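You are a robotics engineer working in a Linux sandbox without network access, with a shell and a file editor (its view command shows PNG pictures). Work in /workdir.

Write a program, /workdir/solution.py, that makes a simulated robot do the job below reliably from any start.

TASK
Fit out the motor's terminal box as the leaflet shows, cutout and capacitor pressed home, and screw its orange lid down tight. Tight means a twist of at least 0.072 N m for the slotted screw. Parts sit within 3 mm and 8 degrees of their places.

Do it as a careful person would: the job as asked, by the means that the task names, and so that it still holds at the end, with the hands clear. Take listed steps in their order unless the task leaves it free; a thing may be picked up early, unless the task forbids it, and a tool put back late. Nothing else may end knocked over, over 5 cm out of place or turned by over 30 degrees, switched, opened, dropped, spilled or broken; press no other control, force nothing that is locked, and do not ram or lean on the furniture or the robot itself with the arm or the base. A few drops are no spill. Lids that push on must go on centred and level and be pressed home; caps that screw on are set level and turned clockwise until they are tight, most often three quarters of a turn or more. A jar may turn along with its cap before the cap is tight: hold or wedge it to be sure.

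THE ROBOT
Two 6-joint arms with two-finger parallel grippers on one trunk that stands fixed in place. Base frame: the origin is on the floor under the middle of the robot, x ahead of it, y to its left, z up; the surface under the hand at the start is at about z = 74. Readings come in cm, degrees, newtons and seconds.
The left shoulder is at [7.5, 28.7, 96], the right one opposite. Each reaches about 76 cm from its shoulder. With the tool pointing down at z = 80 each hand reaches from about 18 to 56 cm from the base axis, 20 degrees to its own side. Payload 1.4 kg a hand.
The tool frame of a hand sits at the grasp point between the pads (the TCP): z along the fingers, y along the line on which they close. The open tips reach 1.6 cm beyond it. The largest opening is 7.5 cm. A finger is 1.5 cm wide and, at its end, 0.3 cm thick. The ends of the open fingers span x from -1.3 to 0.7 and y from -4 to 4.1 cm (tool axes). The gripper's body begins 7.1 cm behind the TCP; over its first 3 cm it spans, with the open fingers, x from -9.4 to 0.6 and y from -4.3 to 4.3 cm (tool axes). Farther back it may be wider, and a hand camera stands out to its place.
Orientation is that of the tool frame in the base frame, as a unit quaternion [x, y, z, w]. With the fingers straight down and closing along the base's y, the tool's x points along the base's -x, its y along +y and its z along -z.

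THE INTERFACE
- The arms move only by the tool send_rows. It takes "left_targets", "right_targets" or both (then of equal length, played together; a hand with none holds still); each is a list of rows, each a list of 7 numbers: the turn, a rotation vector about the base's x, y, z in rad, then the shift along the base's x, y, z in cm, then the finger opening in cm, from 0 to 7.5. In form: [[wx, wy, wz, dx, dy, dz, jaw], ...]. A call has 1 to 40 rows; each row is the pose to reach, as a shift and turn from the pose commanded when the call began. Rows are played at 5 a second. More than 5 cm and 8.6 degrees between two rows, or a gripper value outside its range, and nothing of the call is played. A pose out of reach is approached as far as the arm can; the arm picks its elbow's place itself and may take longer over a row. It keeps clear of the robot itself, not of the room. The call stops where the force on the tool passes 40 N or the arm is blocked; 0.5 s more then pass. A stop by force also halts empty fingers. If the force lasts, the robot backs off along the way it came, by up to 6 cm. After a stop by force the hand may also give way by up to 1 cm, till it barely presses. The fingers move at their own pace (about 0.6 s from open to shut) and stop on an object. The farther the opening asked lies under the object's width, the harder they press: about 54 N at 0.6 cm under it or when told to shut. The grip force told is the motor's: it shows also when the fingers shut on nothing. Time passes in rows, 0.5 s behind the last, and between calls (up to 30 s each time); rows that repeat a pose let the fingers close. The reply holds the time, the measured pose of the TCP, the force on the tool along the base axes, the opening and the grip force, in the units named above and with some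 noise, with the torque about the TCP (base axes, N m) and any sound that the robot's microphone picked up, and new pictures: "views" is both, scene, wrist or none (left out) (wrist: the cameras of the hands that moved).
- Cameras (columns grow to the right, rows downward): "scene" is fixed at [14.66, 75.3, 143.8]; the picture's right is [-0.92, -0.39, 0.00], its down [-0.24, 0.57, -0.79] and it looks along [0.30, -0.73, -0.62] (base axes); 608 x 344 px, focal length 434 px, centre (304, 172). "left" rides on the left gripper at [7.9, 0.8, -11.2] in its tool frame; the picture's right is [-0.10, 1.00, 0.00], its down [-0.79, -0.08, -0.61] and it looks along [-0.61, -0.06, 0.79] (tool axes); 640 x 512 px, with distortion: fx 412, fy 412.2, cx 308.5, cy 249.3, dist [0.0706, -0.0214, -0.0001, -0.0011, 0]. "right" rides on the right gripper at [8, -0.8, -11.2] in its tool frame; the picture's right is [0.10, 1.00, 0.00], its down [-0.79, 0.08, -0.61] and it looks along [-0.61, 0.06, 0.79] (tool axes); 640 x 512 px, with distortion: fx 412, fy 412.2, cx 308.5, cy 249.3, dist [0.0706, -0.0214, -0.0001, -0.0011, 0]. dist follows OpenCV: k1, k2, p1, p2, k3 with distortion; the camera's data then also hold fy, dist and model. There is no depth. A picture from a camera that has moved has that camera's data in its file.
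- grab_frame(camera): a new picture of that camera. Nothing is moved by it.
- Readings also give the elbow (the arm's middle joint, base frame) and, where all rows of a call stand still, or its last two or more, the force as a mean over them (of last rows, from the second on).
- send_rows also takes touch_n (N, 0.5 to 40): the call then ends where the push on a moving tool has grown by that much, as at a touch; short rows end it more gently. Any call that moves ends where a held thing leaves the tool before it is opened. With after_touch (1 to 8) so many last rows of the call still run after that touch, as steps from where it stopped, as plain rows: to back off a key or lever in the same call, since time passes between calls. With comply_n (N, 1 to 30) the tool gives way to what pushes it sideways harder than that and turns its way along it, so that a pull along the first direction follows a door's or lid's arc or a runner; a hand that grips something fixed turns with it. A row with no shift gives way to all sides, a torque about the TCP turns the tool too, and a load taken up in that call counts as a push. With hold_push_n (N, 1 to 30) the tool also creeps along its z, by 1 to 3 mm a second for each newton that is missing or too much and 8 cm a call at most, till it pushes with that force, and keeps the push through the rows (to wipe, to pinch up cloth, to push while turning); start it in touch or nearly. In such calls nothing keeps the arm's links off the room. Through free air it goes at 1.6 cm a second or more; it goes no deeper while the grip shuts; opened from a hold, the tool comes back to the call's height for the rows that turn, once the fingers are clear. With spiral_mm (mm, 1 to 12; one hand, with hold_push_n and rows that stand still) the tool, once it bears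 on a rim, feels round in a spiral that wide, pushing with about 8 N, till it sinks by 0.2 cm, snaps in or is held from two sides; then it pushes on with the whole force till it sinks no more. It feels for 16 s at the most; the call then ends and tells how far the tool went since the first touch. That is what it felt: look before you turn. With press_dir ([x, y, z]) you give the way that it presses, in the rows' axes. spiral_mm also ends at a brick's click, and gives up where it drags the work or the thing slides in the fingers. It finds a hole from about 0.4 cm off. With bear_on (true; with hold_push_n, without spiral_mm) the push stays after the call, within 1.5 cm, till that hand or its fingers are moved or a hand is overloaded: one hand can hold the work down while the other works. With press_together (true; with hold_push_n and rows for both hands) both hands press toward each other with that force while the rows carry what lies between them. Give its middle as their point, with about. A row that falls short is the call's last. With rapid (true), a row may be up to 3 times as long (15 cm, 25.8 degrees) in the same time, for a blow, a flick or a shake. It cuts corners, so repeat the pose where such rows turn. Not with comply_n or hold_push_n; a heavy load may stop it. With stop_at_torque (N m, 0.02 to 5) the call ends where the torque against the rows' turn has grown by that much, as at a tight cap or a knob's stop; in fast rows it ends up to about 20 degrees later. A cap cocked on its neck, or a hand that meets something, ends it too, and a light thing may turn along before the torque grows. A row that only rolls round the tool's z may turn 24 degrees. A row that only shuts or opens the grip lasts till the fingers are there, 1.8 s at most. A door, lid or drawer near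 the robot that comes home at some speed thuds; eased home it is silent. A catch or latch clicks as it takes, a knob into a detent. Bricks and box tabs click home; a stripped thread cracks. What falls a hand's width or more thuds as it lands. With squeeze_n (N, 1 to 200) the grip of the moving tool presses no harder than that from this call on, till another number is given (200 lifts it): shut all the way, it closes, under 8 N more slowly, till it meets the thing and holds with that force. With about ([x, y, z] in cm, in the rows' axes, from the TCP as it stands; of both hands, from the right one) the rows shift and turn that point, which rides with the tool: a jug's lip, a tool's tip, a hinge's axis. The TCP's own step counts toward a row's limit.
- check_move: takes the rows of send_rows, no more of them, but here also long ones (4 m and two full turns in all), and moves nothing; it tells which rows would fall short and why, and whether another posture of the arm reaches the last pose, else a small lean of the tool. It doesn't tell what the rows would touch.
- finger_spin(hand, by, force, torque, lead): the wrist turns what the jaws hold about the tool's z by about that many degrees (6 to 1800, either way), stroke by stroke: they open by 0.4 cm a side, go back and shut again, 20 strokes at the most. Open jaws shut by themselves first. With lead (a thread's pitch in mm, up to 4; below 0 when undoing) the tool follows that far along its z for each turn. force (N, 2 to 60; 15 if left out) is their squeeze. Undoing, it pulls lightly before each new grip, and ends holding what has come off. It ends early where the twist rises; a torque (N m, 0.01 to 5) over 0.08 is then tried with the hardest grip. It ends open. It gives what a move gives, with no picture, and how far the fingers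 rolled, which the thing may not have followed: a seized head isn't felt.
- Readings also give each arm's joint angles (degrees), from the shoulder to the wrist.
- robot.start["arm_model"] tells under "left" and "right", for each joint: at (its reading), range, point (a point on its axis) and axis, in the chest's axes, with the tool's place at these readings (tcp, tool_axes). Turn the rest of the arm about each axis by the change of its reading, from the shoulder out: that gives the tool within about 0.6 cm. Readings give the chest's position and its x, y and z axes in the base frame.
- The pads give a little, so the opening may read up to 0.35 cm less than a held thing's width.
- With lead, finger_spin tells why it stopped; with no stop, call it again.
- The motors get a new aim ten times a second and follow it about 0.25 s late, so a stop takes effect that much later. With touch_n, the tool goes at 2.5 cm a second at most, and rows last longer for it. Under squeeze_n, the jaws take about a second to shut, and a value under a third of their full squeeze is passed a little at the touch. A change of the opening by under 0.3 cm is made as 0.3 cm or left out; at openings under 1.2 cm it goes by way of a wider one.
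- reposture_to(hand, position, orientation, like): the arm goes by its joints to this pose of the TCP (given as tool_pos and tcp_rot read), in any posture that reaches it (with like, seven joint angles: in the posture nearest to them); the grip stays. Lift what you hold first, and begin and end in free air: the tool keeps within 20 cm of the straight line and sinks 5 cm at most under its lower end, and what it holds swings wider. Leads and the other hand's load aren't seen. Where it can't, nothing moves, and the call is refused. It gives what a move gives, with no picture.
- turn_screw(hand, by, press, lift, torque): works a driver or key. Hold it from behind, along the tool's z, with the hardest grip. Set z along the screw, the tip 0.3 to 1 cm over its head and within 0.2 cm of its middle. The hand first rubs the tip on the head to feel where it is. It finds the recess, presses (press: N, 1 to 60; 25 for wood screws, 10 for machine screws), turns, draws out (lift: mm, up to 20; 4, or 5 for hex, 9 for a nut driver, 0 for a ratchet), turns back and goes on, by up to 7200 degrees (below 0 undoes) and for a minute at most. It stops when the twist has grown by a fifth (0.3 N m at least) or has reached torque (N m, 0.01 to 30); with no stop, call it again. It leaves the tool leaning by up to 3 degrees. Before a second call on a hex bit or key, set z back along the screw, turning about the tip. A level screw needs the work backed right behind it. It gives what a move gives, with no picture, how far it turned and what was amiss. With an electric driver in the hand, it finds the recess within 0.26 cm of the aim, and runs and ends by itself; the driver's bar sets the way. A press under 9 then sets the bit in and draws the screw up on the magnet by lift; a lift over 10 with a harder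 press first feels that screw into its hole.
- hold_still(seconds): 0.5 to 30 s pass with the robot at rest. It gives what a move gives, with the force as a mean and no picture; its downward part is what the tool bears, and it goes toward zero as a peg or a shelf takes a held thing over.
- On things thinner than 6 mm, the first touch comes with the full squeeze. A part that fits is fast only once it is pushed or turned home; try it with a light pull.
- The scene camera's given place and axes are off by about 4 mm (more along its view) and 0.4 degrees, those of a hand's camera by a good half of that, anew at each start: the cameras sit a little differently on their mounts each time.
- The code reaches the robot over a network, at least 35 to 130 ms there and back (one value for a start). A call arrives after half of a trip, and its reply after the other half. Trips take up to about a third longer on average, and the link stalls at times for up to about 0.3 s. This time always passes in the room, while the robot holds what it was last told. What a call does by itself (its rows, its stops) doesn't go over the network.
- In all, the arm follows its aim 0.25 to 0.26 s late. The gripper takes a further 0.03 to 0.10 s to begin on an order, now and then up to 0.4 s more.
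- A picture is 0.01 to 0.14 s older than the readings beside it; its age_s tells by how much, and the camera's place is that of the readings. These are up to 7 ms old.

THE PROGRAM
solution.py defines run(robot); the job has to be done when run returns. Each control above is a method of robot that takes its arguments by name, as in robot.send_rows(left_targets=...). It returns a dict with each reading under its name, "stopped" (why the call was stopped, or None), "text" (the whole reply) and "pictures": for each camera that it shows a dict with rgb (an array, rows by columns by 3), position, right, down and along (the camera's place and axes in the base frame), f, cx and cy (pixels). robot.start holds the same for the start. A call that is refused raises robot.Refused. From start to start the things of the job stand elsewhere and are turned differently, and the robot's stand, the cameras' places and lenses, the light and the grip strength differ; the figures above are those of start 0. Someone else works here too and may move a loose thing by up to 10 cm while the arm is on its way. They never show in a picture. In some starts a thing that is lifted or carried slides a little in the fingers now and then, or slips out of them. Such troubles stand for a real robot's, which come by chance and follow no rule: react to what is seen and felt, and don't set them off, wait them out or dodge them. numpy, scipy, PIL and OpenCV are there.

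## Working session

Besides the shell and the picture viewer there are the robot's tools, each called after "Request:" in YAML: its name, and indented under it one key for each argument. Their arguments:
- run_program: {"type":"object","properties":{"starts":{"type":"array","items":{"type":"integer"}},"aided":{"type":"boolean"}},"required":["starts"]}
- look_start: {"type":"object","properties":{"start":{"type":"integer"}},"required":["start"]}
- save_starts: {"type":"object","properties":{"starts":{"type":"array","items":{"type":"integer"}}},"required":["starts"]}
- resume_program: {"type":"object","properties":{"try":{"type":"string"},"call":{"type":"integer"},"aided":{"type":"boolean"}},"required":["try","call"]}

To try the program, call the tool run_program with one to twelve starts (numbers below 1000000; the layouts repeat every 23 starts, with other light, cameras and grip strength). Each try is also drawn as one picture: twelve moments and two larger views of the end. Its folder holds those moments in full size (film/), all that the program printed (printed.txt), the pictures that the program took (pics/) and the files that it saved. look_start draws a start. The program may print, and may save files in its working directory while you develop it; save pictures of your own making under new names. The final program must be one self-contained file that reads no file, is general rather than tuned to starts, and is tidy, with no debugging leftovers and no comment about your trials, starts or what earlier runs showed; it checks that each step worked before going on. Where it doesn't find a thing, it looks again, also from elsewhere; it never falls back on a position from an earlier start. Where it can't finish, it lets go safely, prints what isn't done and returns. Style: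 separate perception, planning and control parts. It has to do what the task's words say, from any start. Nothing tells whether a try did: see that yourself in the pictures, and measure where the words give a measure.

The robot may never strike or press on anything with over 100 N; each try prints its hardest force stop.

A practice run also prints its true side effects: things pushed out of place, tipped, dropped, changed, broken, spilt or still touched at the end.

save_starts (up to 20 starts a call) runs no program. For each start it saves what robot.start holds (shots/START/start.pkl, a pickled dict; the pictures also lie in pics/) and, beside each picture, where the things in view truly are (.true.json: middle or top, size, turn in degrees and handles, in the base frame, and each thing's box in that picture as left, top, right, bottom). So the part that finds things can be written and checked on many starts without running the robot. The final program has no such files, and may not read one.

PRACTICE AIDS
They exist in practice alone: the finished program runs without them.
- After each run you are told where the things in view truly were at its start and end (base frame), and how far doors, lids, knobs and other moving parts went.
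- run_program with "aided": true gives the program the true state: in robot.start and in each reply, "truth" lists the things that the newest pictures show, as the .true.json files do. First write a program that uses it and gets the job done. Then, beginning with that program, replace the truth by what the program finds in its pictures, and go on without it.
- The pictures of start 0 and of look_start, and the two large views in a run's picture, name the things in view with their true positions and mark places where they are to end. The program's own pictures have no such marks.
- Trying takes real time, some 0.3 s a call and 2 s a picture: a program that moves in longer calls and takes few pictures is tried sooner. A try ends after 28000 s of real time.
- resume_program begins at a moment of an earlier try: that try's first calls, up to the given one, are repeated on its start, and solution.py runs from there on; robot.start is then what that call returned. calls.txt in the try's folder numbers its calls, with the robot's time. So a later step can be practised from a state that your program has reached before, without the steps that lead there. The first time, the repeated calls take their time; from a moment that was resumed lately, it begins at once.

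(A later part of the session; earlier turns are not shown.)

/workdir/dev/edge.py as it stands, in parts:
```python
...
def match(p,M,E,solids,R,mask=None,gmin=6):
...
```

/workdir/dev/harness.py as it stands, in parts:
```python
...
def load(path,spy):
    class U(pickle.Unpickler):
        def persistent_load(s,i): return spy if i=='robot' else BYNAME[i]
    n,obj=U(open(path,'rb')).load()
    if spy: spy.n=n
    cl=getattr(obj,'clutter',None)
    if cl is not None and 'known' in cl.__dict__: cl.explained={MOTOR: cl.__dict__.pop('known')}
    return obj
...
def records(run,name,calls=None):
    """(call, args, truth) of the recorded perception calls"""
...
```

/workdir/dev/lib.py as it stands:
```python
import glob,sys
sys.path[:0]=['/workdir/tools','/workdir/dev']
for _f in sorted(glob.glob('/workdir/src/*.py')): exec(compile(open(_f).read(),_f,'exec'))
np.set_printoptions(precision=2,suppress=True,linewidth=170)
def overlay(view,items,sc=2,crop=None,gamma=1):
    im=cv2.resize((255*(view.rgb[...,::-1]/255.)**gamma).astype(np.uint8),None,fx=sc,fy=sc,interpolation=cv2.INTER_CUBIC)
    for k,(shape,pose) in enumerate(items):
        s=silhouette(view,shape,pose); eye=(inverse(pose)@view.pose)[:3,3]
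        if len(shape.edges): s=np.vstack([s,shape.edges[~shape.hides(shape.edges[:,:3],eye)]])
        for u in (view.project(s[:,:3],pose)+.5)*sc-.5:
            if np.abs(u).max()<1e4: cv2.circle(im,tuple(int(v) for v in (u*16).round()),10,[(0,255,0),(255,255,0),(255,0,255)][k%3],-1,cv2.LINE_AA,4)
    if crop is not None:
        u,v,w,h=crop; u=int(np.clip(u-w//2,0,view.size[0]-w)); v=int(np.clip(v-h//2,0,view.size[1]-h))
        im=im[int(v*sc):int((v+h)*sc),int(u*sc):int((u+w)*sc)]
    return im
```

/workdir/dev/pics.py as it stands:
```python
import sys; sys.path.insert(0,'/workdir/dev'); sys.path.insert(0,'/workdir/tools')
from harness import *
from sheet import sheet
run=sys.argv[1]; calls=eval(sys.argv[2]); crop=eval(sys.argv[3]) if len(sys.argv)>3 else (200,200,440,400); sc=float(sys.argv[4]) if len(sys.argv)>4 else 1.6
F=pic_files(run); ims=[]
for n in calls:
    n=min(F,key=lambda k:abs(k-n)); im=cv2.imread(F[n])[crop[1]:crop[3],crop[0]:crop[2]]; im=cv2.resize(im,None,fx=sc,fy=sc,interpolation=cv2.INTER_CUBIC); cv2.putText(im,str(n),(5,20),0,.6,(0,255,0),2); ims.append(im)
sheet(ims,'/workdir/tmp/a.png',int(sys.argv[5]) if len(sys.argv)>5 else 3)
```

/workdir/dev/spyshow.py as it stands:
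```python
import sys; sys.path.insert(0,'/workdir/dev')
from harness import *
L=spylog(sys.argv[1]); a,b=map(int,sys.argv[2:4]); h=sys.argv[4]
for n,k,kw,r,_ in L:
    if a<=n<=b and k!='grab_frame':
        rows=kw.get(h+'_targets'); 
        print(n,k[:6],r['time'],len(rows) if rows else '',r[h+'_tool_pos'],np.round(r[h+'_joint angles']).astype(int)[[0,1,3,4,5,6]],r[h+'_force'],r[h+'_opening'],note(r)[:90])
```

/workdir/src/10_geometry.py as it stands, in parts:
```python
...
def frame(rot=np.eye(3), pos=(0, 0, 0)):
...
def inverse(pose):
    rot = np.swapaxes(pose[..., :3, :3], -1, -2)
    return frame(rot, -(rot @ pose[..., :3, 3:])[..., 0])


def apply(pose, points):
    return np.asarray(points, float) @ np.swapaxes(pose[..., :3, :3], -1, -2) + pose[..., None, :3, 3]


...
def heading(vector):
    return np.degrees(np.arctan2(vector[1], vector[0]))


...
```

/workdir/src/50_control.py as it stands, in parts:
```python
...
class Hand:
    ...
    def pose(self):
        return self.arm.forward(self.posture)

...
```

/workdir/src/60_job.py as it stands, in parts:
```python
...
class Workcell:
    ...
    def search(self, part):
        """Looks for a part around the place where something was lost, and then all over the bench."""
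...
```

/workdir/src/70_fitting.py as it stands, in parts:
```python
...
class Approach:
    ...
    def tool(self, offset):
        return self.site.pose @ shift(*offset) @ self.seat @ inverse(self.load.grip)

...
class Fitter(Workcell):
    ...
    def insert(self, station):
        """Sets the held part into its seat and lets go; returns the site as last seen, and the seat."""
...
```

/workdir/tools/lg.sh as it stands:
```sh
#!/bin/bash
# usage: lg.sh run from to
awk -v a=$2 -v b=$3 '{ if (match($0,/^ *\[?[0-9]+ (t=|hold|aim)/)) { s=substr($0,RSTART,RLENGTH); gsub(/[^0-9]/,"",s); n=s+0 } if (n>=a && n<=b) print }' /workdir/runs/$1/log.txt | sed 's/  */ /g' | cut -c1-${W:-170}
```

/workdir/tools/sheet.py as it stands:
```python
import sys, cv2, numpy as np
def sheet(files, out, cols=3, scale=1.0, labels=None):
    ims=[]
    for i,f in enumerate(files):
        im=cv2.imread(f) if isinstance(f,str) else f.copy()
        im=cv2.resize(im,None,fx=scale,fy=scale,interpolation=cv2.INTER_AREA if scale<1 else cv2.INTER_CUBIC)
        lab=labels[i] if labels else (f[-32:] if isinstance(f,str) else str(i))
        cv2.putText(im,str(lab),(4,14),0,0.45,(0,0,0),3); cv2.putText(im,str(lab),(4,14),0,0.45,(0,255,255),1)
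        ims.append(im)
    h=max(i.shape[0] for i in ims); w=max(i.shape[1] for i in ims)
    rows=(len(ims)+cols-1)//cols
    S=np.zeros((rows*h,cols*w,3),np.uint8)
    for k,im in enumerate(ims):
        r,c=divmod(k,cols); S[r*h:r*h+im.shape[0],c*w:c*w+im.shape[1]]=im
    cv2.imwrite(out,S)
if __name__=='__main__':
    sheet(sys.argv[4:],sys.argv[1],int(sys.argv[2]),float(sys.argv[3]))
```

View /workdir/tmp/a.png

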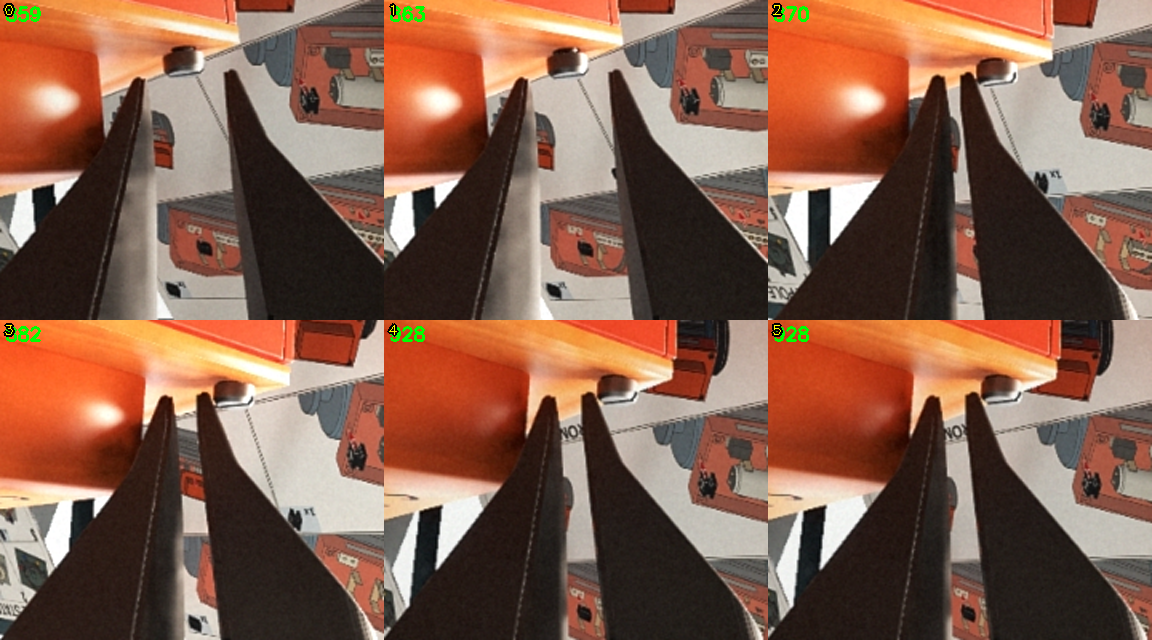

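```bash
cd /workdir; sed -n '/def on_aim\|aim/p' dev/tracer.py | head -5; W=130 tools/lg.sh 066_start65 440 530 | sed 's/site //;s/part //' | cut -c1-150 | awk '!/ aim /|| NR%2==0' | sed 's/(\S*, \S*, 0.4, 0, \S*)//'
```

```text
    if S.verbose: print(f'  {S.spy.n} aim',getattr(S,'aim',0),'off',A.offset(),f'site {A.site.fit.share:.2f} part {f.share:.2f}',(inverse(v.tool)@f.pose)[[0,2],3],*truth(A.load.part)[-1:])
after(Doubt,'aim',lambda r,*a:setattr(S,'aim',r))
 443 aim [ 0.02 0.01 -0. ] off [0.09 0.07 1.11] 0.85 0.93 [-0.56 1.24] (4.4, -5.6, 0.7, 1, -65.0)
 447 aim [ 0.02 0.01 -0. ] off [ 0.94 -0.21 1.03] 0.83 0.92 [-0.35 1.38] (5.2, -5.9, 0.9, 1, -66.0)
 451 aim [ 0.01 0.01 -0. ] off [-0.03 0.15 0.97] 0.81 0.97 [-0.39 1.36] (4.2, -5.5, 0.8, 0, -65.0)
 455 aim [ 0.02 0.02 -0.07] off [0.15 0.13 0.86] 0.78 0.94 [-0.4 1.35] (4.4, -5.6, 0.7, 0, -66.0)
 459 aim [ 0.21 0.19 -0.15] off [0.08 0.11 0.85] 0.79 0.97 [-0.4 1.34] (4.4, -5.5, 0.7, 0, -66.0)
 463 aim [ 0.22 0.19 -0.16] off [0.1 0.18 1.04] 0.78 0.93 [-0.41 1.34] (4.4, -5.5, 0.8, 0, -66.0)
 467 aim [ 0.22 0.18 -0.14] off [0.69 0.27 1.43] 0.69 0.97 [-0.38 1.36] (4.9, -5.4, 1.3, 1, -66.0)
 471 aim [ 0. -0. -0.09] off [0.07 0.14 0.94] 0.75 0.95 [-0.46 1.31] (4.4, -5.5, 0.7, 0, -66.0)
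 475 aim [ 0. -0.01 -0.1 ] off [0.04 0.12 0.91] 0.84 0.89 [-0.41 1.34] (4.4, -5.6, 0.7, 1, -65.0)
 479 aim [ 0.23 0.18 -0.12] off [0.09 0.15 0.91] 0.77 0.97 [-0.38 1.36] (4.4, -5.5, 0.7, 0, -66.0)
 483 aim [ 0.23 0.18 -0.12] off [ 0.32 -0.55 1.99] 0.87 0.92 [-0.39 1.36] (4.7, -6.2, 1.8, 1, -66.0)
 487 aim [ 0.02 0.02 -0. ] off [-0.02 -0.15 2.12] 0.86 0.93 [-0.4 1.35] (4.2, -5.8, 2.0, 1, -66.0)
 491 aim [ 0.02 0.02 -0. ] off [0.17 0.14 0.9 ] 0.76 0.91 [-0.41 1.35] (4.4, -5.5, 0.7, 0, -66.0)
 495 aim [ 0.04 0.05 -0.07] off [0.09 0.12 0.88] 0.79 0.91 [-0.4 1.35] (4.4, -5.5, 0.7, 1, -66.0)
 499 aim [ 1.65 1.57 -0.52] off [0.24 0.23 0.87] 0.69 1.00 [-0.33 1.39] (4.5, -5.4, 0.7, 12, -68.0)
 503 aim [ 1.9 1.8 -0.56] off [0.34 0.34 0.85] 0.77 1.00 [-0.35 1.38] (4.6, -5.3, 0.7, 17, -68.0)
 507 aim [ 1.9 1.8 -0.56] off [0.44 0.4 0.83] 0.73 1.00 [-0.36 1.38] (4.6, -5.3, 0.7, 24, -69.0)
 511 aim [ 1.9 1.8 -0.56] off [0.57 0.57 0.82] 0.75 0.94 [-0.36 1.38] (4.7, -5.2, 0.8, 33, -71.0)
 515 aim [ 1.9 1.8 -0.56] off [ 0.5 -0.57 1.9 ] 0.93 0.81 [-0.47 1.31] (4.4, -6.6, 1.9, 51, -75.0)
 519 aim [-0.01 -0.01 0. ] off [-0.08 -0.26 1.87] 0.90 0.82 [-0.49 1.3 ] (3.8, -6.3, 1.9, 51, -76.0)
 523 aim [-0.01 -0.01 0. ] off [0.23 0.22 1.1 ] 0.76 0.91 [-0.47 1.31] (4.2, -5.8, 1.0, 50, -76.0)
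[523 t=1006] TROUBLE the screw does not go in
Trying again: the screw does not go in.
```

```bash
cd /workdir/dev; grep -n "PLAN screw\|picked screw\|seated\|does not go" ../runs/066_start65/log.txt | sed -n 5,32p | sed 's/  */ /g' | cut -c1-150; python spyshow.py 066_start65 468 476 right; grep -n "SHANK_LENGTH\b.*=\|LID_PLATE.*=" ../src/20_shapes.py; python pics.py 066_start65 "[443,455,475]" "(190,150,430,350)"
```

```text
90:[289 t=549] PLAN screw [39.04 -5.16] rest 0 score 0.82 right final lean -39 cost 9.3 true ([39.8, -4.4, 74.3], 80, 109.0)
95:picked screw right w0.88 lean -39/40 cost 9.3 [ 0.04 -0. 1.38] [0.1 0. 1.32] 0.76
111:[338 t=647] seated [-1.3 0.59 -0.06 0.01 -0.01 0.03] [(-4.3, -5.5, 0.4, 0, -104.0)]
114:[341 t=654] PLAN screw [ 50.36 -27.74] rest 0 score 0.81 right stop [ 35.38 -20.06] lean 9 cost 13.5 true ([50.4, -28.2, 74.3], 80, -160.0)
118:picked screw right w0.88 lean 9/9 cost 13.5 [ 0.06 -0. 1.31] [-0.09 -0.03 1.13] 0.76
121:[360 t=689] PLAN screw [ 35.47 -20.24] rest 0 score 1.00 left final lean -39 cost 9.3 true ([35.9, -20.8, 74.3], 80, -115.0)
127:picked screw left w0.88 lean -39/40 cost 9.3 [ 0.04 -0. 1.38] [ 0.12 -0.01 1.4 ] 0.76
136:[397 t=762] seated [ 0.9 0.44 -0.35 0.13 0. 0.11] [(-4.3, -5.5, 0.4, 0, -103.0), (-4.3, 5.5, 0.4, 0, -66.0)]
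139:[399 t=767] PLAN screw [37.64 -9.66] rest 0 score 0.81 right final lean 34 cost 11.6 true ([38.4, -9.7, 74.3], 80, -114.0)
143:picked screw right w0.88 lean 34/-45 cost 11.6 [ 0.02 -0. 1.37] [-0.38 0. 1.36] 0.76
200:[523 t=1006] TROUBLE the screw does not go in
201:Trying again: the screw does not go in.
203:[535 t=1025] PLAN screw [35.77 -1.51] rest 0 score 1.00 right final lean 34 cost 11.6 true ([36.2, -2.1, 74.3], 80, -143.0)
207:picked screw right w0.88 lean 34/-45 cost 11.6 [ 0.02 -0. 1.37] [-0.48 -0.12 1.28] 0.77
210:[554 t=1051] PLAN screw [35.38 -0.49] rest 0 score 1.00 right final lean 34 cost 11.6 true ([35.9, -1.0, 74.3], 80, -135.0)
213:picked screw right w0.88 lean 34/-45 cost 11.6 [ 0.02 -0. 1.37] [-0.49 0.01 1.25] 0.78
216:[571 t=1074] PLAN screw [ 35.01 -15.44] rest 0 score 1.00 right final lean 34 cost 11.6 true ([35.1, -16.1, 74.3], 80, -171.0)
220:picked screw right w0.88 lean 34/-45 cost 11.6 [ 0.02 -0. 1.37] [-0.52 -0.05 1.29] 0.78
223:[590 t=1103] PLAN screw [35.45 -0.13] rest 0 score 1.00 right final lean 34 cost 11.6 true ([36.0, -0.7, 74.3], 80, -137.0)
226:picked screw right w0.88 lean 34/-45 cost 11.6 [ 0.02 -0. 1.37] [-0.47 -0.02 1.29] 0.78
229:[607 t=1125] PLAN screw [35.31 -0.68] rest 0 score 1.00 right final lean 34 cost 11.6 true ([35.7, -1.3, 74.3], 80, -140.0)
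232:picked screw right w0.88 lean 34/-45 cost 11.6 [ 0.02 -0. 1.37] [-0.45 -0.08 1.31] 0.78
294:[736 t=1343] TROUBLE the screw does not go in
295:Trying again: the screw does not go in.
297:[748 t=1361] PLAN screw [35.52 -0.48] rest 0 score 1.00 right final lean 34 cost 11.6 true ([36.0, -1.1, 74.3], 80, -141.0)
300:picked screw right w0.88 lean 34/-45 cost 11.6 [ 0.02 -0. 1.37] [-0.44 -0.09 1.28] 0.77
358:[869 t=1558] TROUBLE the screw does not go in
359:Trying again: the screw does not go in.
468 send_r 905.0 14 [58.9, -0.85, 91.12] [ 28  47  63  24  82 -10] [1.0, 1.0, -0.3] 0.76 
470 send_r 907.4 4 [59.05, -0.71, 90.9] [ 28  47  64  23  82 -10] [-0.1, 0.8, 1.1] 0.76 
472 send_r 911.9 14 [58.95, -0.86, 91.07] [ 27  47  64  24  82 -10] [0.4, -0.3, 0.7] 0.76 
474 send_r 914.0 4 [59.04, -0.73, 90.88] [ 27  47  64  23  82 -10] [0.2, 0.3, 1.1] 0.76 
476 send_r 918.6 14 [58.99, -0.7, 90.91] [ 28  48  63  24  82 -10] [0.2, 0.7, 1.2] 0.76 
174:LID_PLATE, LID_TOP, LID_LIP, HOOD_X, HOOD_Y = 0.4, 3.06, 0.4, 2.86, 4.575
184:HEAD_RADIUS, HEAD_HEIGHT, SHANK_RADIUS, SHANK_LENGTH = 0.4, 0.33, 0.24, 1.46
```

View /workdir/tmp/a.png

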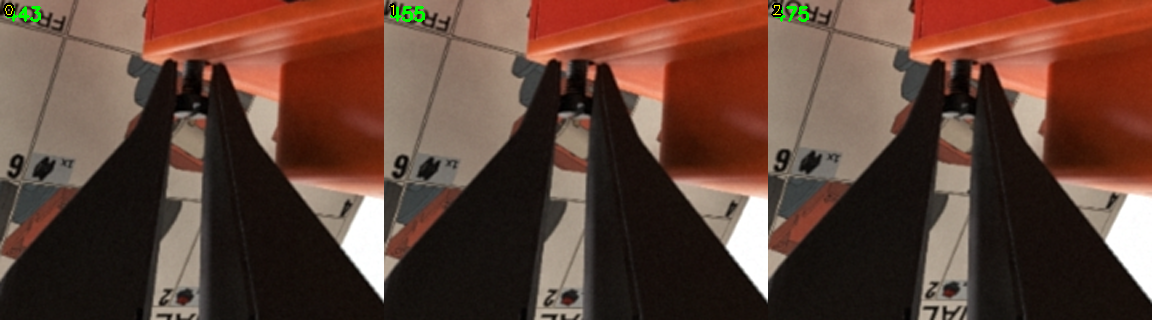

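```bash
cd /workdir; grep -h "picked screw" runs/066_*/log.txt | sed 's/  */ /g;s/\[ /[/g' | awk '{print $4,$6,$12,$14}' | tr -d '[]' | awk '$1=="w0.88"{split($2,a,"/"); k=(a[1]>20?"pos":(a[1]<-20?"neg":"mid")) (a[2]>20?"+":(a[2]<-20?"-":"0")); s[k]=s[k]" "$3"/"$4} END{for(k in s)print k,s[k]}' | cut -c1-900; grep -n "HEEL" src/*.py; sed -n '/^def find_at_fingertips/,/^def fit_held/p' src/37_bench.py | head -40; grep -c "does not go in" runs/066_*/log.txt | tr '\n' ' ' | sed 's/runs.066_start//g;s/.log.txt//g'
```

```text
neg+  0.1/1.34 0.04/1.45 0.04/1.36 0.08/1.29 0.05/1.37 0.1/1.38 0.07/1.34 0.09/1.29 -0.23/1.33 0.04/1.39 0.05/1.28 0.06/1.44 0.12/1.32 0.07/1.41 0.1/1.42 -0.19/1.49 0.07/1.32 -0.05/1.37 0.14/1.32 0.12/1.45 0.14/1.33 -0./1.49 0.04/1.51 -0.23/1.37 0.04/1.46 0.1/1.42 0.04/1.35 0.14/1.47 0.02/1.34 0.04/1.48 0.24/1.43 0.07/1.51 0.09/1.33 0.06/1.37 0.15/1.42 0.03/1.34 0.1/1.29 -0.25/1.39 -0.29/1.4 -0.02/1.39 0.02/1.32 0./1.32 0.06/1.3 -0.27/1.34 -0.27/1.32 -0.3/1.29 0.1/1.32 0.12/1.4
pos+  -0.26/1.31 -0.64/1.11
mid+  -0.16/1.38
pos-  -0.34/1.4 -0.35/1.37 -0.32/1.36 -0.39/1.33 -0.44/1.33 -0.32/1.38 -0.33/1.38 -0.31/1.42 -0.29/1.41 -0.38/1.36 -0.48/1.28 -0.49/1.25 -0.52/1.29 -0.47/1.29 -0.45/1.31 -0.44/1.28 -0.52/1.25 -0.48/1.29 -0.46/1.29 -0.46/1.27 -0.45/1.31 -0.5/1.28 -0.45/1.29 -0.46/1.29 -0.43/1.31 -0.4/1.32 -0.52/1.26 -0.44/1.32 -0.48/1.26 -0.48/1.3 -0.43/1.29 -0.41/1.36 -0.49/1.29 -0.42/1.3 -0.35/1.36 -0.44/1.31 -0.42/1.28 -0.4/1.35 -0.41/1.33
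mid0  -0.44/1.08 0.07/1.16 0.09/1.1 -0.19/1.01 0./1.12 -0.62/1.1 0.31/1.01 -0.4/1. 0.24/1.13 -0.41/1.06 -0.32/1.19 -0.57/1.11 0.1/1.03 -0.24/1.06 0.01/1.08 -0.6/1.03 0.04/1.11 -0.44/1.19 -0.22/1.08 -0.09/1.13
src/20_shapes.py:127:HEEL = 0.45  # how far a fingertip's solid back corner stands out from the one that is seen
src/37_bench.py:310:    level = apply(view.tool, finger_shape(view.opening).points)[:, 2].min() - HEEL * max(view.tool[2, 0], 0) - 0.02
src/70_fitting.py:291:        grasp = move.tool @ shift(x=1.1 * HEEL * max(lean, 0) + 0.42 * lean * (not move.final))
def find_at_fingertips(view, thing):
    """The pose of a thing on the bench in a picture taken with the fingertips resting on that. Where it doesn't
    stand out, it is taken to be on the line of sight to where it was last seen."""
    level = apply(view.tool, finger_shape(view.opening).points)[:, 2].min() - HEEL * max(view.tool[2, 0], 0) - 0.02
    height = thing.part.rests[thing.rest][2, 3] + level - TABLE_Z
    start = frame(thing.pose[:3, :3], view.on_level(view.project(thing.pose[None, :3, 3]), height)[0])
    seen = refit_resting(view, thing.part, start, turned_belief(start[:3, :3], (0.3, 0.3, 4), (0.4, 0.4, 0.005)), 0.7)
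    return start if seen is None else seen


@functools.lru_cache(maxsize=2)
def bare_metal(view):
    return np.minimum(tones(view).grey, 1 - redness(view))


def fit_screw(view, shape, start, prior, reaches, **options):
    """The fit of a screw or of its head, whose share also counts how much of the head shows bare metal."""
    fit = fit_shape(view, shape, start, prior, reaches, **options)
    head = view.paint(HEAD, fit.pose) & ~view.blind
    fit.share = (fit.share + min(bare_metal(view)[head].sum() / (0.7 * head.sum() + 1), 1)) / 2
    return fit


def find_seated(view, part, pose, screens):
    """The pose of a part that should be at a pose, if the picture shows it there or close by; else None."""
    fitter = fit_screw if part is SCREW else fit_shape
    starts = [pose, best_shift(view, part.shape, pose, 0.8, screens)]
    fits = [fitter(view, part.shape, s, belief(4, 0.3), (5, 3, 2, 2), anchor=pose, screens=screens) for s in starts]
    fit = max(fits, key=lambda f: f.share)
    return fit.pose if fit.share > 0.55 else None


def lid_on_box(view, box):
    """The lid's pose in the box's frame, from a picture that shows a wall under it; None if it shows none."""
    starts = [best_shift(view, LID.shape, box @ frame(tilt), 1.2) for tilt in (np.eye(3), rx(3), rx(-3), ry(3), ry(-3))]
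    lid = max((fit_shape(view, LID.shape, s, belief(3, 0.7), (8, 5, 3, 2, 2)) for s in starts), key=lambda f: f.share)
    under, screens = frame(box[:3, :3], lid.pose[:3, 3]), [(LID.shape, lid.pose)]
    starts = [under, best_shift(view, WALLS, under, 0.8, screens)]
    fits = [fit_shape(view, WALLS, s, belief(0.6, (0.15, 0.4, 0.3)), (5, 3, 2, 2), anchor=under, screens=screens) for s in starts]
    walls = max(fits, key=lambda f: f.share)
40:0 46:0 48:0 50:0 52:2 56:16 58:4 59:0 61:0 62:2 64:0 65:30 
```

```bash
cd /workdir; W=140 tools/lg.sh 066_start56 255 372 | grep -v " aim " | head -40
```

```text
[262 t=477] lid_on_box [ 0.01 -0.13 -0.01 -0.13 -0.02 0.11] [(0.0, 0.0, 1.3, 0, -180.0)]
CHECKPOINT s5 call 262 t=477.1
[262 t=477] ===== set screw 1
[265 t=485] PLAN screw [39.65 -8.75] rest 0 score 0.80 right stop [30.49 12.92] lean 10 cost 15.4 true ([39.6, -9.6, 74.3], 80, -177.0)
 again None
[267 t=498] TROUBLE the screw is no longer where it was
Trying again: the screw is no longer where it was.
[273 t=507] LOST screw [39.65 -8.75] ([33.8, -11.7, 74.3], 80, -97.0)
[276 t=514] PLAN screw [ 45.69 -36.52] rest 0 score 0.79 right final lean -29 cost 9.3 true ([45.9, -37.1, 74.3], 80, -163.0)
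 again [-0.39 -0.19 -0.03 -0.1 ]
 tips [ 0.05 -0.14 1.26]
 tips [-0.18 -0.08 1.39]
picked screw right w0.88 lean -29/50 cost 9.3 [-0.23 -0. 1.36] [-0.19 0. 1.49] 0.75
 grip change [ 0. 0. -0.] [0.04 0. 0.13] goal
[310 t=577] seated [-0.32 -0.52 0.2 -0.03 0. -0.13] [(4.3, -5.5, 0.4, 0, -17.0)]
CHECKPOINT s6 call 310 t=577.2
[310 t=577] ===== set screw 2
[313 t=587] PLAN screw [ 48.97 -36.96] rest 0 score 0.77 right stop [ 41.49 -35.08] lean 15 cost 14.0 true ([49.5, -36.3, 74.3], 80, 143.0)
 again [ 0.14 0.31 0.16 -0.08]
 tips [-0.7 0.06 1.1 ]
 tips [-0.58 -0.03 1.13]
picked screw right w0.88 lean 15/15 cost 14.0 [-0.26 -0. 1.24] [-0.57 -0.06 1.11] 0.77
 grip change [-0. 0. 0.] [-0.3 -0.06 -0.13] goal
[331 t=628] put down [ 41.59 -35.11]
[333 t=631] PLAN screw [ 41.74 -35. ] rest 0 score 1.00 right final lean -39 cost 9.3 true ([42.6, -35.0, 74.3], 80, 52.0)
 again [-0.68 -0.52 0.05 -0.74]
 tips [0.75 0.05 0.75]
 tips [ 0.54 -0.74 0.92]
 tips [ 0.35 -0.27 1.08]
 tips [-0.26 0.76 1.59]
 tips [ 0.33 -0.47 1.1 ]
 tips [-0.37 0.6 1.67]
[348 t=669] TROUBLE the fingers do not get around the screw
Trying again: the fingers do not get around the screw.
[353 t=679] PLAN screw [ 42.16 -35.14] rest 0 score 1.00 right final lean -39 cost 9.3 true ([42.9, -35.2, 74.3], 80, 48.0)
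 again [-0.87 -0.52 0.06 -0.62]
 tips [ 0.77 -0.06 0.73]
 tips [-1.08 -0.55 2.28]
 tips [1.08 0.5 0.46]
 tips [ 0.98 -0.6 0.55]
```

```bash
cd /workdir; ls runs/066_start56/*_tips.jpg | sed 's/.*\///' | sort -n | sed -n 5,10p | tr '\n' ' '; python tools/sheet.py tmp/a.png 3 0.8 $(ls runs/066_start56/*_tips.jpg | sort -t/ -k3 -n | sed -n 5,10p); cd dev; python spyshow.py 066_start56 336 348 right
```

```text
338_tips.jpg 340_tips.jpg 342_tips.jpg 344_tips.jpg 346_tips.jpg 348_tips.jpg 337 send_r 648.7 16 [42.07, -34.98, 75.56] [-10  26 142 -27  85  -1] [-2.3, -0.5, 4.5] 2.11 
339 send_r 652.7 16 [41.15, -34.93, 75.53] [-10  25 144 -28  85  -1] [-5.3, 1.0, 9.9] 2.11 
341 send_r 656.8 16 [40.77, -35.53, 75.54] [-12  25 145 -29  84  -2] [-6.0, 1.2, 10.1] 2.11 
343 send_r 660.9 16 [40.64, -35.71, 75.53] [-12  25 145 -30  84  -2] [-3.9, 0.5, 7.1] 2.11 
345 send_r 665.1 16 [40.73, -35.32, 75.57] [-11  25 145 -29  84  -2] [-4.1, 1.0, 7.1] 2.11 
347 send_r 669.3 16 [40.59, -35.59, 75.53] [-12  25 145 -29  83  -3] [-5.3, 0.9, 11.3] 2.11 
```

View /workdir/tmp/a.png

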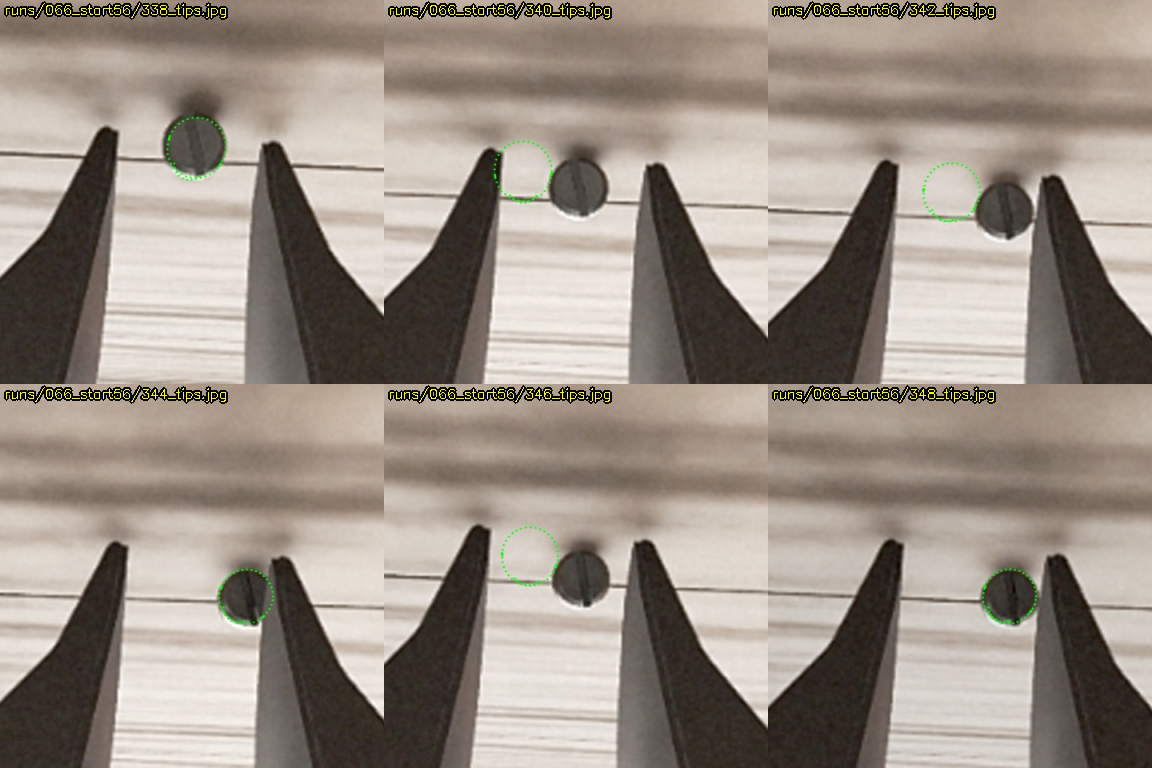

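```bash
cd /workdir; cat > tools/ins.py <<'E'
import re,sys,glob
# one line per screw insertion: pick, number of dips, lowest offsets, outcome
for f in sorted(glob.glob(f'/workdir/runs/{sys.argv[1]}*/log.txt')):
    cur=None; out=[]
    for l in open(f):
        m=re.match(r'picked screw (\w)\w+ w(\S+) lean (\S+)/(\S+) .*\] \[(.*)\]',l)
        if m: g=m[5].split(); cur=dict(h=m[1],lean=m[3]+'/'+m[4],g=f'{g[0]},{g[2]}',z=[],tz=[])
        m=re.match(r' *(\d+) aim .* off \[(.*?)\]',l)
        if m and cur:
            cur['z'].append(float(m[2].split()[2])); cur['n']=m[1]
            t=re.search(r'\((\S+), (\S+), (\S+), (\S+), \S+\)$',l.strip()); cur['tz'].append(t and float(t[3]))
        if cur and cur['z'] and ('TROUBLE' in l or ' seated ' in l):
            res='ok' if ' seated [' in l else 'NONE' if ' seated ' in l else l.split('TROUBLE')[1].strip()[-22:]
            if res!='ok' or len(cur['z'])>int(sys.argv[2]): out.append(f"  {cur['n']} {cur['h']}{cur['lean']} g{cur['g']} n{len(cur['z'])} min{min(cur['z'])} true{min([t for t in cur['tz'] if t] or [0])} {res}")
            else: out.append(None)
            cur=None
    print(f.split('/')[-2],sum(o is None for o in out),'quick'); print('\n'.join([o for o in out if o][:6])) if any(out) else 0
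E
python tools/ins.py 066 14
```

```text
066_start40 3 quick
  366 r-39/40 g0.1,1.34 n19 min1.03 true0.6 ok
066_start46 3 quick
  442 l-39/40 g0.08,1.29 n26 min0.87 true0.4 ok
066_start48 3 quick
  426 l-29/50 g-0.23,1.33 n6 min1.02 true0.4 s now the measured one
066_start50 4 quick
066_start52 4 quick
  683 l39/-40 g-0.44,1.33 n56 min0.83 true0.4 e screw does not go in
066_start56 2 quick
  642 r-39/40 g-0.05,1.37 n8 min2.0 true0.4 s now the measured one
  732 l-39/40 g0.14,1.32 n34 min2.5 true0.4 e screw does not go in
  833 l-39/40 g0.12,1.45 n38 min1.56 true0.4 e screw does not go in
  958 l-39/40 g0.14,1.33 n49 min2.48 true0.4 e screw does not go in
  1053 l-39/40 g-0.,1.49 n34 min2.43 true0.4 e screw does not go in
  1154 l-39/40 g0.04,1.51 n36 min1.37 true0.4 e screw does not go in
066_start58 4 quick
  540 r-39/40 g0.04,1.48 n58 min0.75 true0.4 e screw does not go in
  667 r-39/40 g0.24,1.43 n49 min0.89 true0.4 e screw does not go in
066_start59 3 quick
  535 l39/-40 g-0.31,1.42 n19 min0.51 true0.5 ok
066_start61 3 quick
  479 l39/-40 g-0.29,1.41 n31 min0.49 true0.4 s now the measured one
066_start62 3 quick
  432 r-39/40 g-0.02,1.39 n39 min1.71 true0.4 e screw does not go in
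  603 r-39/40 g0.06,1.3 n19 min0.84 true0.4 ok
066_start64 1 quick
  843 l-19/60 g-0.16,1.38 n4 min1.3 true0.4 s now the measured one
  922 l-29/50 g-0.27,1.32 n10 min1.98 true0.4 s now the measured one
  1073 l-24/55 g-0.3,1.29 n14 min1.84 true0.4 s now the measured one
066_start65 2 quick
  523 r34/-45 g-0.38,1.36 n55 min0.47 true0.3 e screw does not go in
  736 r34/-45 g-0.45,1.31 n60 min0.82 true0.8 e screw does not go in
  869 r34/-45 g-0.44,1.28 n56 min0.94 true0.8 e screw does not go in
  1076 r34/-45 g-0.45,1.31 n53 min0.95 true0.4 e screw does not go in
  1249 r34/-45 g-0.46,1.29 n57 min0.85 true0.4 e screw does not go in
  1382 r34/-45 g-0.43,1.31 n55 min0.8 true0.8 e screw does not go in
```

```bash
cd /workdir; f(){ W=200 tools/lg.sh $1 $2 $3 | grep " aim \|TROUBLE\|picked" | sed 's/site //;s/part //;s/ aim \[[^]]*\]//;s/ off//' | cut -c1-90 | awk -v k=$4 'NR%k==1||k==1'; echo; }; f 066_start56 655 735 3; f 066_start62 345 432 4; f 066_start58 425 540 5; f 066_start64 830 846 1
```

```text
 666 [-0.09 0.33 2.95] 0.86 0.89 [0.14 1.32] (-4.3, -5.5, 0.4, 0, -90.0)
 672 [-0.01 0.45 2.56] 0.78 0.86 [0.14 1.32] (-4.3, -5.5, 0.4, 0, -90.0)
 678 [-0.28 0. 2.56] 0.96 0.90 [0.18 1.35] (-4.3, -5.5, 0.4, 0, -90.0)
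 684 [-0.16 -0.13 2.56] 0.93 0.95 [0.17 1.34] (-4.3, -5.5, 0.4, 0, -90.0)
 690 [-0.18 -0.25 2.58] 0.93 0.87 [0.17 1.34] (-4.3, -5.5, 0.4, 0, -90.0)
 696 [-0.22 -0.12 2.53] 0.89 0.92 [0.09 1.29] (-4.3, -5.5, 0.4, 0, -90.0)
 702 [-0.21 -0.16 2.54] 0.89 0.92 [0.09 1.29] (-4.3, -5.5, 0.4, 0, -90.0)
 708 [ 0.07 -0.13 2.53] 0.85 0.89 [0.17 1.34] (-4.3, -5.5, 0.4, 0, -90.0)
 714 [ 0.07 -0.24 2.59] 0.85 0.89 [0.17 1.34] (-4.3, -5.5, 0.4, 0, -90.0)
 720 [-0.21 -0.17 2.54] 0.87 0.92 [0.09 1.29] (-4.3, -5.5, 0.4, 0, -90.0)
 726 [-0.23 -0.12 2.52] 0.88 0.89 [0.17 1.34] (-4.3, -5.5, 0.4, 0, -90.0)
 732 [-0.21 -0.19 2.5 ] 0.87 0.89 [0.08 1.29] (-4.3, -5.5, 0.4, 0, -90.0)

 356 [0.03 0.15 2.91] 0.86 0.97 [0.08 1.45] (-4.2, -5.4, 0.4, 0, -105.0)
 364 [ 0.47 -0.08 2.49] 0.81 0.95 [0.08 1.45] (-4.2, -5.4, 0.4, 0, -105.0)
 372 [-0.01 0.09 2.16] 0.78 0.93 [0.08 1.45] (-4.2, -5.4, 0.4, 0, -105.0)
 380 [0.05 0.06 2.03] 0.76 0.93 [0.08 1.45] (-4.2, -5.4, 0.4, 0, -105.0)
 388 [0.02 0.22 2.2 ] 0.78 0.95 [0.08 1.45] (-4.2, -5.4, 0.4, 0, -105.0)
 396 [ 0.07 -0.02 2.17] 0.74 0.93 [0.08 1.45] (-4.2, -5.4, 0.4, 0, -105.0)
 404 [ 0.02 -0.11 2.19] 0.77 0.93 [0.08 1.45] (-4.2, -5.4, 0.4, 0, -105.0)
 412 [0.02 0.06 2.17] 0.74 0.90 [0.08 1.45] (-4.2, -5.4, 0.4, 0, -105.0)
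 420 [-0.01 -0.1 2.21] 0.82 0.95 [0.08 1.45] (-4.2, -5.4, 0.4, 0, -105.0)
 428 [0.13 0.08 2.19] 0.75 0.90 [0.08 1.45] (-4.2, -5.4, 0.4, 0, -105.0)

 426 [-0.07 0.19 3.24] 0.84 0.89 [0.02 1.47] (-4.3, -5.5, 0.4, 0, -15.0)
 436 [0.07 0.07 0.75] 0.90 0.96 [0.01 1.46] (-4.3, -5.5, 0.4, 0, -15.0)
 446 [0.03 0.11 0.92] 0.92 0.86 [0.02 1.47] (-4.3, -5.5, 0.4, 0, -16.0)
 456 [0.06 0.09 0.99] 0.92 0.93 [0.03 1.47] (-4.3, -5.4, 0.4, 0, -16.0)
 466 [ 0.01 -0.01 1.01] 0.95 0.92 [-0. 1.45] (-4.3, -5.5, 0.4, 0, -16.0)
 476 [-0.03 0. 1.11] 0.93 0.90 [0.02 1.46] (-4.3, -5.5, 0.4, 0, -16.0)
 486 [-0.02 -0.01 1.12] 0.94 0.89 [0.03 1.47] (-4.3, -5.5, 0.4, 0, -16.0)
 496 [-0.02 -0.08 1.11] 0.91 0.89 [0.04 1.48] (-4.3, -5.5, 0.4, 0, -16.0)
 506 [-0.01 -0.06 1.1 ] 0.95 0.93 [0.13 1.53] (-4.3, -5.5, 0.4, 0, -16.0)
 516 [-0.03 -0.09 1.1 ] 0.94 0.93 [0.13 1.53] (-4.3, -5.5, 0.4, 0, -16.0)
 526 [-0.02 -0.11 1.16] 0.95 0.93 [0.14 1.54] (-4.3, -5.5, 0.4, 0, -16.0)
 536 [ 0.83 -0.64 1.66] 0.91 0.86 [0.07 1.5 ] (-4.3, -5.5, 0.4, 0, -16.0)

 837 [0.08 0.25 3.2 ] 0.82 0.68 [-0.12 1.41] (-4.3, -5.5, 0.4, 0, -22.0)
 839 [-0.01 0.17 2.31] 0.75 0.68 [-0.1 1.42] (-4.3, -5.5, 0.4, 0, -22.0)
 841 [-0.49 0.28 2.14] 0.67 0.80 [-0.22 1.34] (-4.3, -5.5, 0.4, 0, -22.0)
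 843 [ 0.1 -0.07 1.3 ] 0.75 0.45 [0.25 1.65] (-4.3, -5.5, 0.4, 0, -22.0)
[845 t=2005] TROUBLE stopped in row 3 (left hand): the held thing left the tool; the comma
```

```bash
cd /workdir/dev; python spyshow.py 066_start56 667 678 left | cut -c1-120; python spyshow.py 066_start62 371 382 right| cut -c1-120; python pics.py 066_start56 "[678]" "(0,0,640,512)" 0.8 1; cp ../tmp/a.png ../tmp/b.png;  python pics.py 066_start62 "[380]" "(0,0,640,512)" 0.8 1; cp ../tmp/a.png ../tmp/c.png; python ../tools/sheet.py ../tmp/a.png 2 1 ../tmp/b.png ../tmp/c.png
```

```text
667 send_r 1359.4 1 [45.36, 5.09, 92.59] [  50   34   89   48  129 -102] [-1.4, 4.1, 0.5] 0.77 
669 send_r 1362.7 10 [44.98, 5.23, 92.6] [  50   32   91   46  129 -102] [0.1, -0.4, 2.3] 0.77 
671 send_r 1366.8 14 [45.12, 5.48, 92.48] [  50   32   94   42  131 -102] [-2.4, -0.2, 4.1] 0.77 
673 send_r 1370.2 10 [45.31, 4.93, 92.6] [  50   34   89   48  129 -102] [0.3, 0.1, 0.5] 0.77 
675 send_r 1374.3 14 [45.55, 4.94, 92.51] [  50   34   90   45  130 -102] [-1.7, 0.2, 4.4] 0.77 
677 send_r 1378.3 14 [44.92, 4.97, 92.61] [  50   33   90   47  129 -101] [-0.4, 0.0, 2.6] 0.77 
371 send_r 710.7 14 [42.57, -19.1, 91.71] [ 38  38  87  69 133 -62] [-0.7, 0.5, 2.8] 0.77 
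373 send_r 715.1 14 [42.47, -19.12, 91.75] [ 39  38  88  69 134 -62] [-0.5, 0.1, 2.8] 0.77 
375 send_r 719.5 14 [42.63, -19.09, 91.74] [ 38  38  87  70 133 -61] [-0.9, -0.2, 2.2] 0.77 
377 send_r 723.6 14 [42.69, -19.09, 91.73] [ 38  38  87  69 133 -62] [0.2, 1.3, 3.0] 0.77 
379 send_r 727.9 14 [42.65, -19.11, 91.72] [ 38  38  87  69 133 -62] [-0.1, 0.0, 2.4] 0.77 
381 send_r 732.2 14 [42.61, -19.03, 91.74] [ 38  38  87  69 133 -61] [0.8, 0.1, 3.1] 0.77 
```

View /workdir/tmp/a.png

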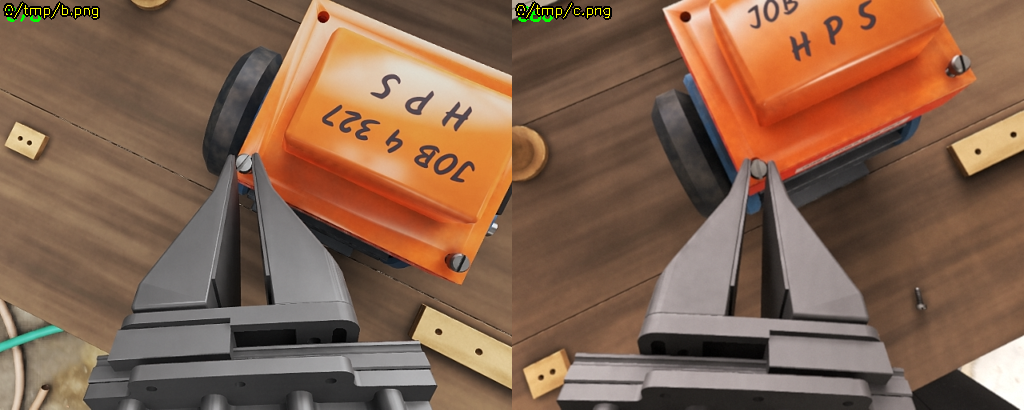

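```bash
cd /workdir/dev; cat > /tmp/t.py <<'E'
import sys; sys.path.insert(0,'/workdir/dev')
from harness import *
for run,calls in (('066_start56',(666,672,690)),('066_start62',(356,364,380)),('066_start58',(436,456,486,526))):
    c=load(f'/workdir/runs/{run}/s5.ck',None)
    for n,(view,part,grip,screens),truth in [(n,(a+((),))[:4],t) for n,a,t in records(run,'fit_held',calls)]:
        lid=[t for t in truth if 'lid' in t['name']][0]; sc=[t for t in truth if 'screw' in t['name'] and 'driver' not in t['name']]
        site=screens[-1][1]; est=apply(inverse(site)@view.tool@grip,[(0,0,-.565)])[0]
        B=frame(rz(round((lid['yaw']-90-heading(site[:3,0]))/180)*-180+lid['yaw']-90),[*lid['centre'][:2],88.6])
        tr=min(((apply(inverse(B),[t['centre']])[0],t['tilt']) for t in sc),key=lambda p:np.linalg.norm(p[0]-est))
        print(run[-2:],n,'est',est.round(2),'true',tr[0].round(2),tr[1],'site',site[:3,3].round(2),'tilt',np.degrees(site[:2,2]).round(1),'cam',apply(inverse(site),[view.pose[:3,3]])[0].round(1))
E
python /tmp/t.py; sed -n '/^def fit_held/,$p' ../src/37_bench.py | head -24
```

```text
56 666 est [-4.46  5.87  2.8 ] true [-4.3  5.8  2.6] 3 site [50.51 -0.15 88.55] tilt [0.7 0.1] cam [-6.   4.  18.2]
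56 672 est [-4.44  6.04  2.4 ] true [-4.4  6.   2.2] 5 site [50.6   0.01 88.4 ] tilt [0.9 0. ] cam [-6.8  4.4 17.7]
56 690 est [-4.55  5.33  2.4 ] true [-4.5  5.3  2.2] 2 site [50.6   0.03 88.48] tilt [0.8 0.2] cam [-6.2  3.5 17.8]
62 356 est [-4.42  5.68  2.73] true [-4.53  5.66  2.7 ] 3 site [ 42.5  -28.78  88.63] tilt [-0.7  0.5] cam [-5.5  7.2 18.2]
62 364 est [-3.9   5.33  2.34] true [-4.31  5.44  2.  ] 8 site [ 42.38 -28.51  88.69] tilt [-3.1  3.7] cam [-5.4  6.6 17.8]
62 380 est [-4.32  5.47  1.9 ] true [-4.81  5.66  1.3 ] 8 site [ 42.41 -28.44  88.75] tilt [-3.6  6.4] cam [-5.3  6.3 17.5]
58 436 est [ 4.36 -5.51  0.5 ] true [ 4.3 -5.5  0.4] 0 site [50.26  0.1  88.29] tilt [-0.7  0.8] cam [ 3.1 -7.8 16.6]
58 456 est [ 4.28 -5.47  0.74] true [ 4.4  -5.42  0.4 ] 1 site [50.31 -0.03 88.25] tilt [1.3 0.4] cam [ 2.4 -7.7 16.8]
58 486 est [ 4.23 -5.6   0.84] true [ 4.3 -5.5  0.4] 0 site [50.35 -0.   88.11] tilt [2.2 0.7] cam [ 2.1 -8.4 16.7]
58 526 est [ 4.22 -5.67  0.88] true [ 4.3 -5.5  0.4] 0 site [50.42 -0.05 88.11] tilt [2.2 0.7] cam [ 2.4 -8.2 16.9]
def fit_held_screw(view, grip, along_sight, screens):
    """A screw is too small for its distance or its lean to be measured: it is only moved across the line of sight."""
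    prior = turned_belief(along_sight.T @ grip[:3, :3], (0.5, 0.03, 0.5), (0.15, 0.04, 0.01))
    starts = [view.tool @ shift(*along_sight @ (x, 0, 0)) @ grip for x in (0, -0.25, 0.25, -0.5, 0.5, -0.75, 0.75)]
    starts += [fit_shape(view, SCREW.shape, s, prior, (5, 3, 2), bare_metal(view), screens=screens).pose for s in starts[:3]]
    fits = [fit_screw(view, SCREW.shape, start, prior, (3, 2, 2), screens=screens) for start in starts]
    most, known = max(fit.count for fit in fits) + 1, starts[0][:3, 3]
    return max(fits, key=lambda fit: fit.share + 0.4 * fit.count / most - 0.4 * np.linalg.norm(fit.pose[:3, 3] - known))


def fit_held(view, part, grip, screens=()):
    """The fit of a part in the fingers. Where it no longer matches the known grip, it has slid or turned. Its size
    in the picture tells how far away it is."""
    along_sight = ry(heading((grip - inverse(view.tool) @ view.pose)[[2, 0], 3]))
    if part is SCREW:
        return fit_held_screw(view, grip, along_sight, screens)
    prior = turned_belief(along_sight.T @ grip[:3, :3], 0.5, (0.15, 0.04, 0.15))
    fits = [fit_shape(view, part.shape, view.tool @ grip, prior, (4, 3, 2, 2), screens=screens)]
    if fits[0].share < 0.8:
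        prior = turned_belief(along_sight.T @ grip[:3, :3], (1.5, 8, 1.5), (0.3, 0.04, 0.3))
        slides = [along_sight @ (x, 0, z) for x in (-0.4, 0, 0.4) for z in ((0, 0.4, 0.8) if part is LID else (0,))]
        slides += [-drop * view.tool[2, :3] * (1, 0, 1) for drop in (0.5, 1.0, 1.5, 2.0) if drop < part.radius / 2]
        turned = [frame(ry(turn)) @ shift(z=-1) @ grip for turn in ((-30, -15, 15, 30) if part is LID else (-15, 15))]
        for start in [shift(*slide) @ grip for slide in slides] + [shift(z=1) @ t for t in turned]:
```

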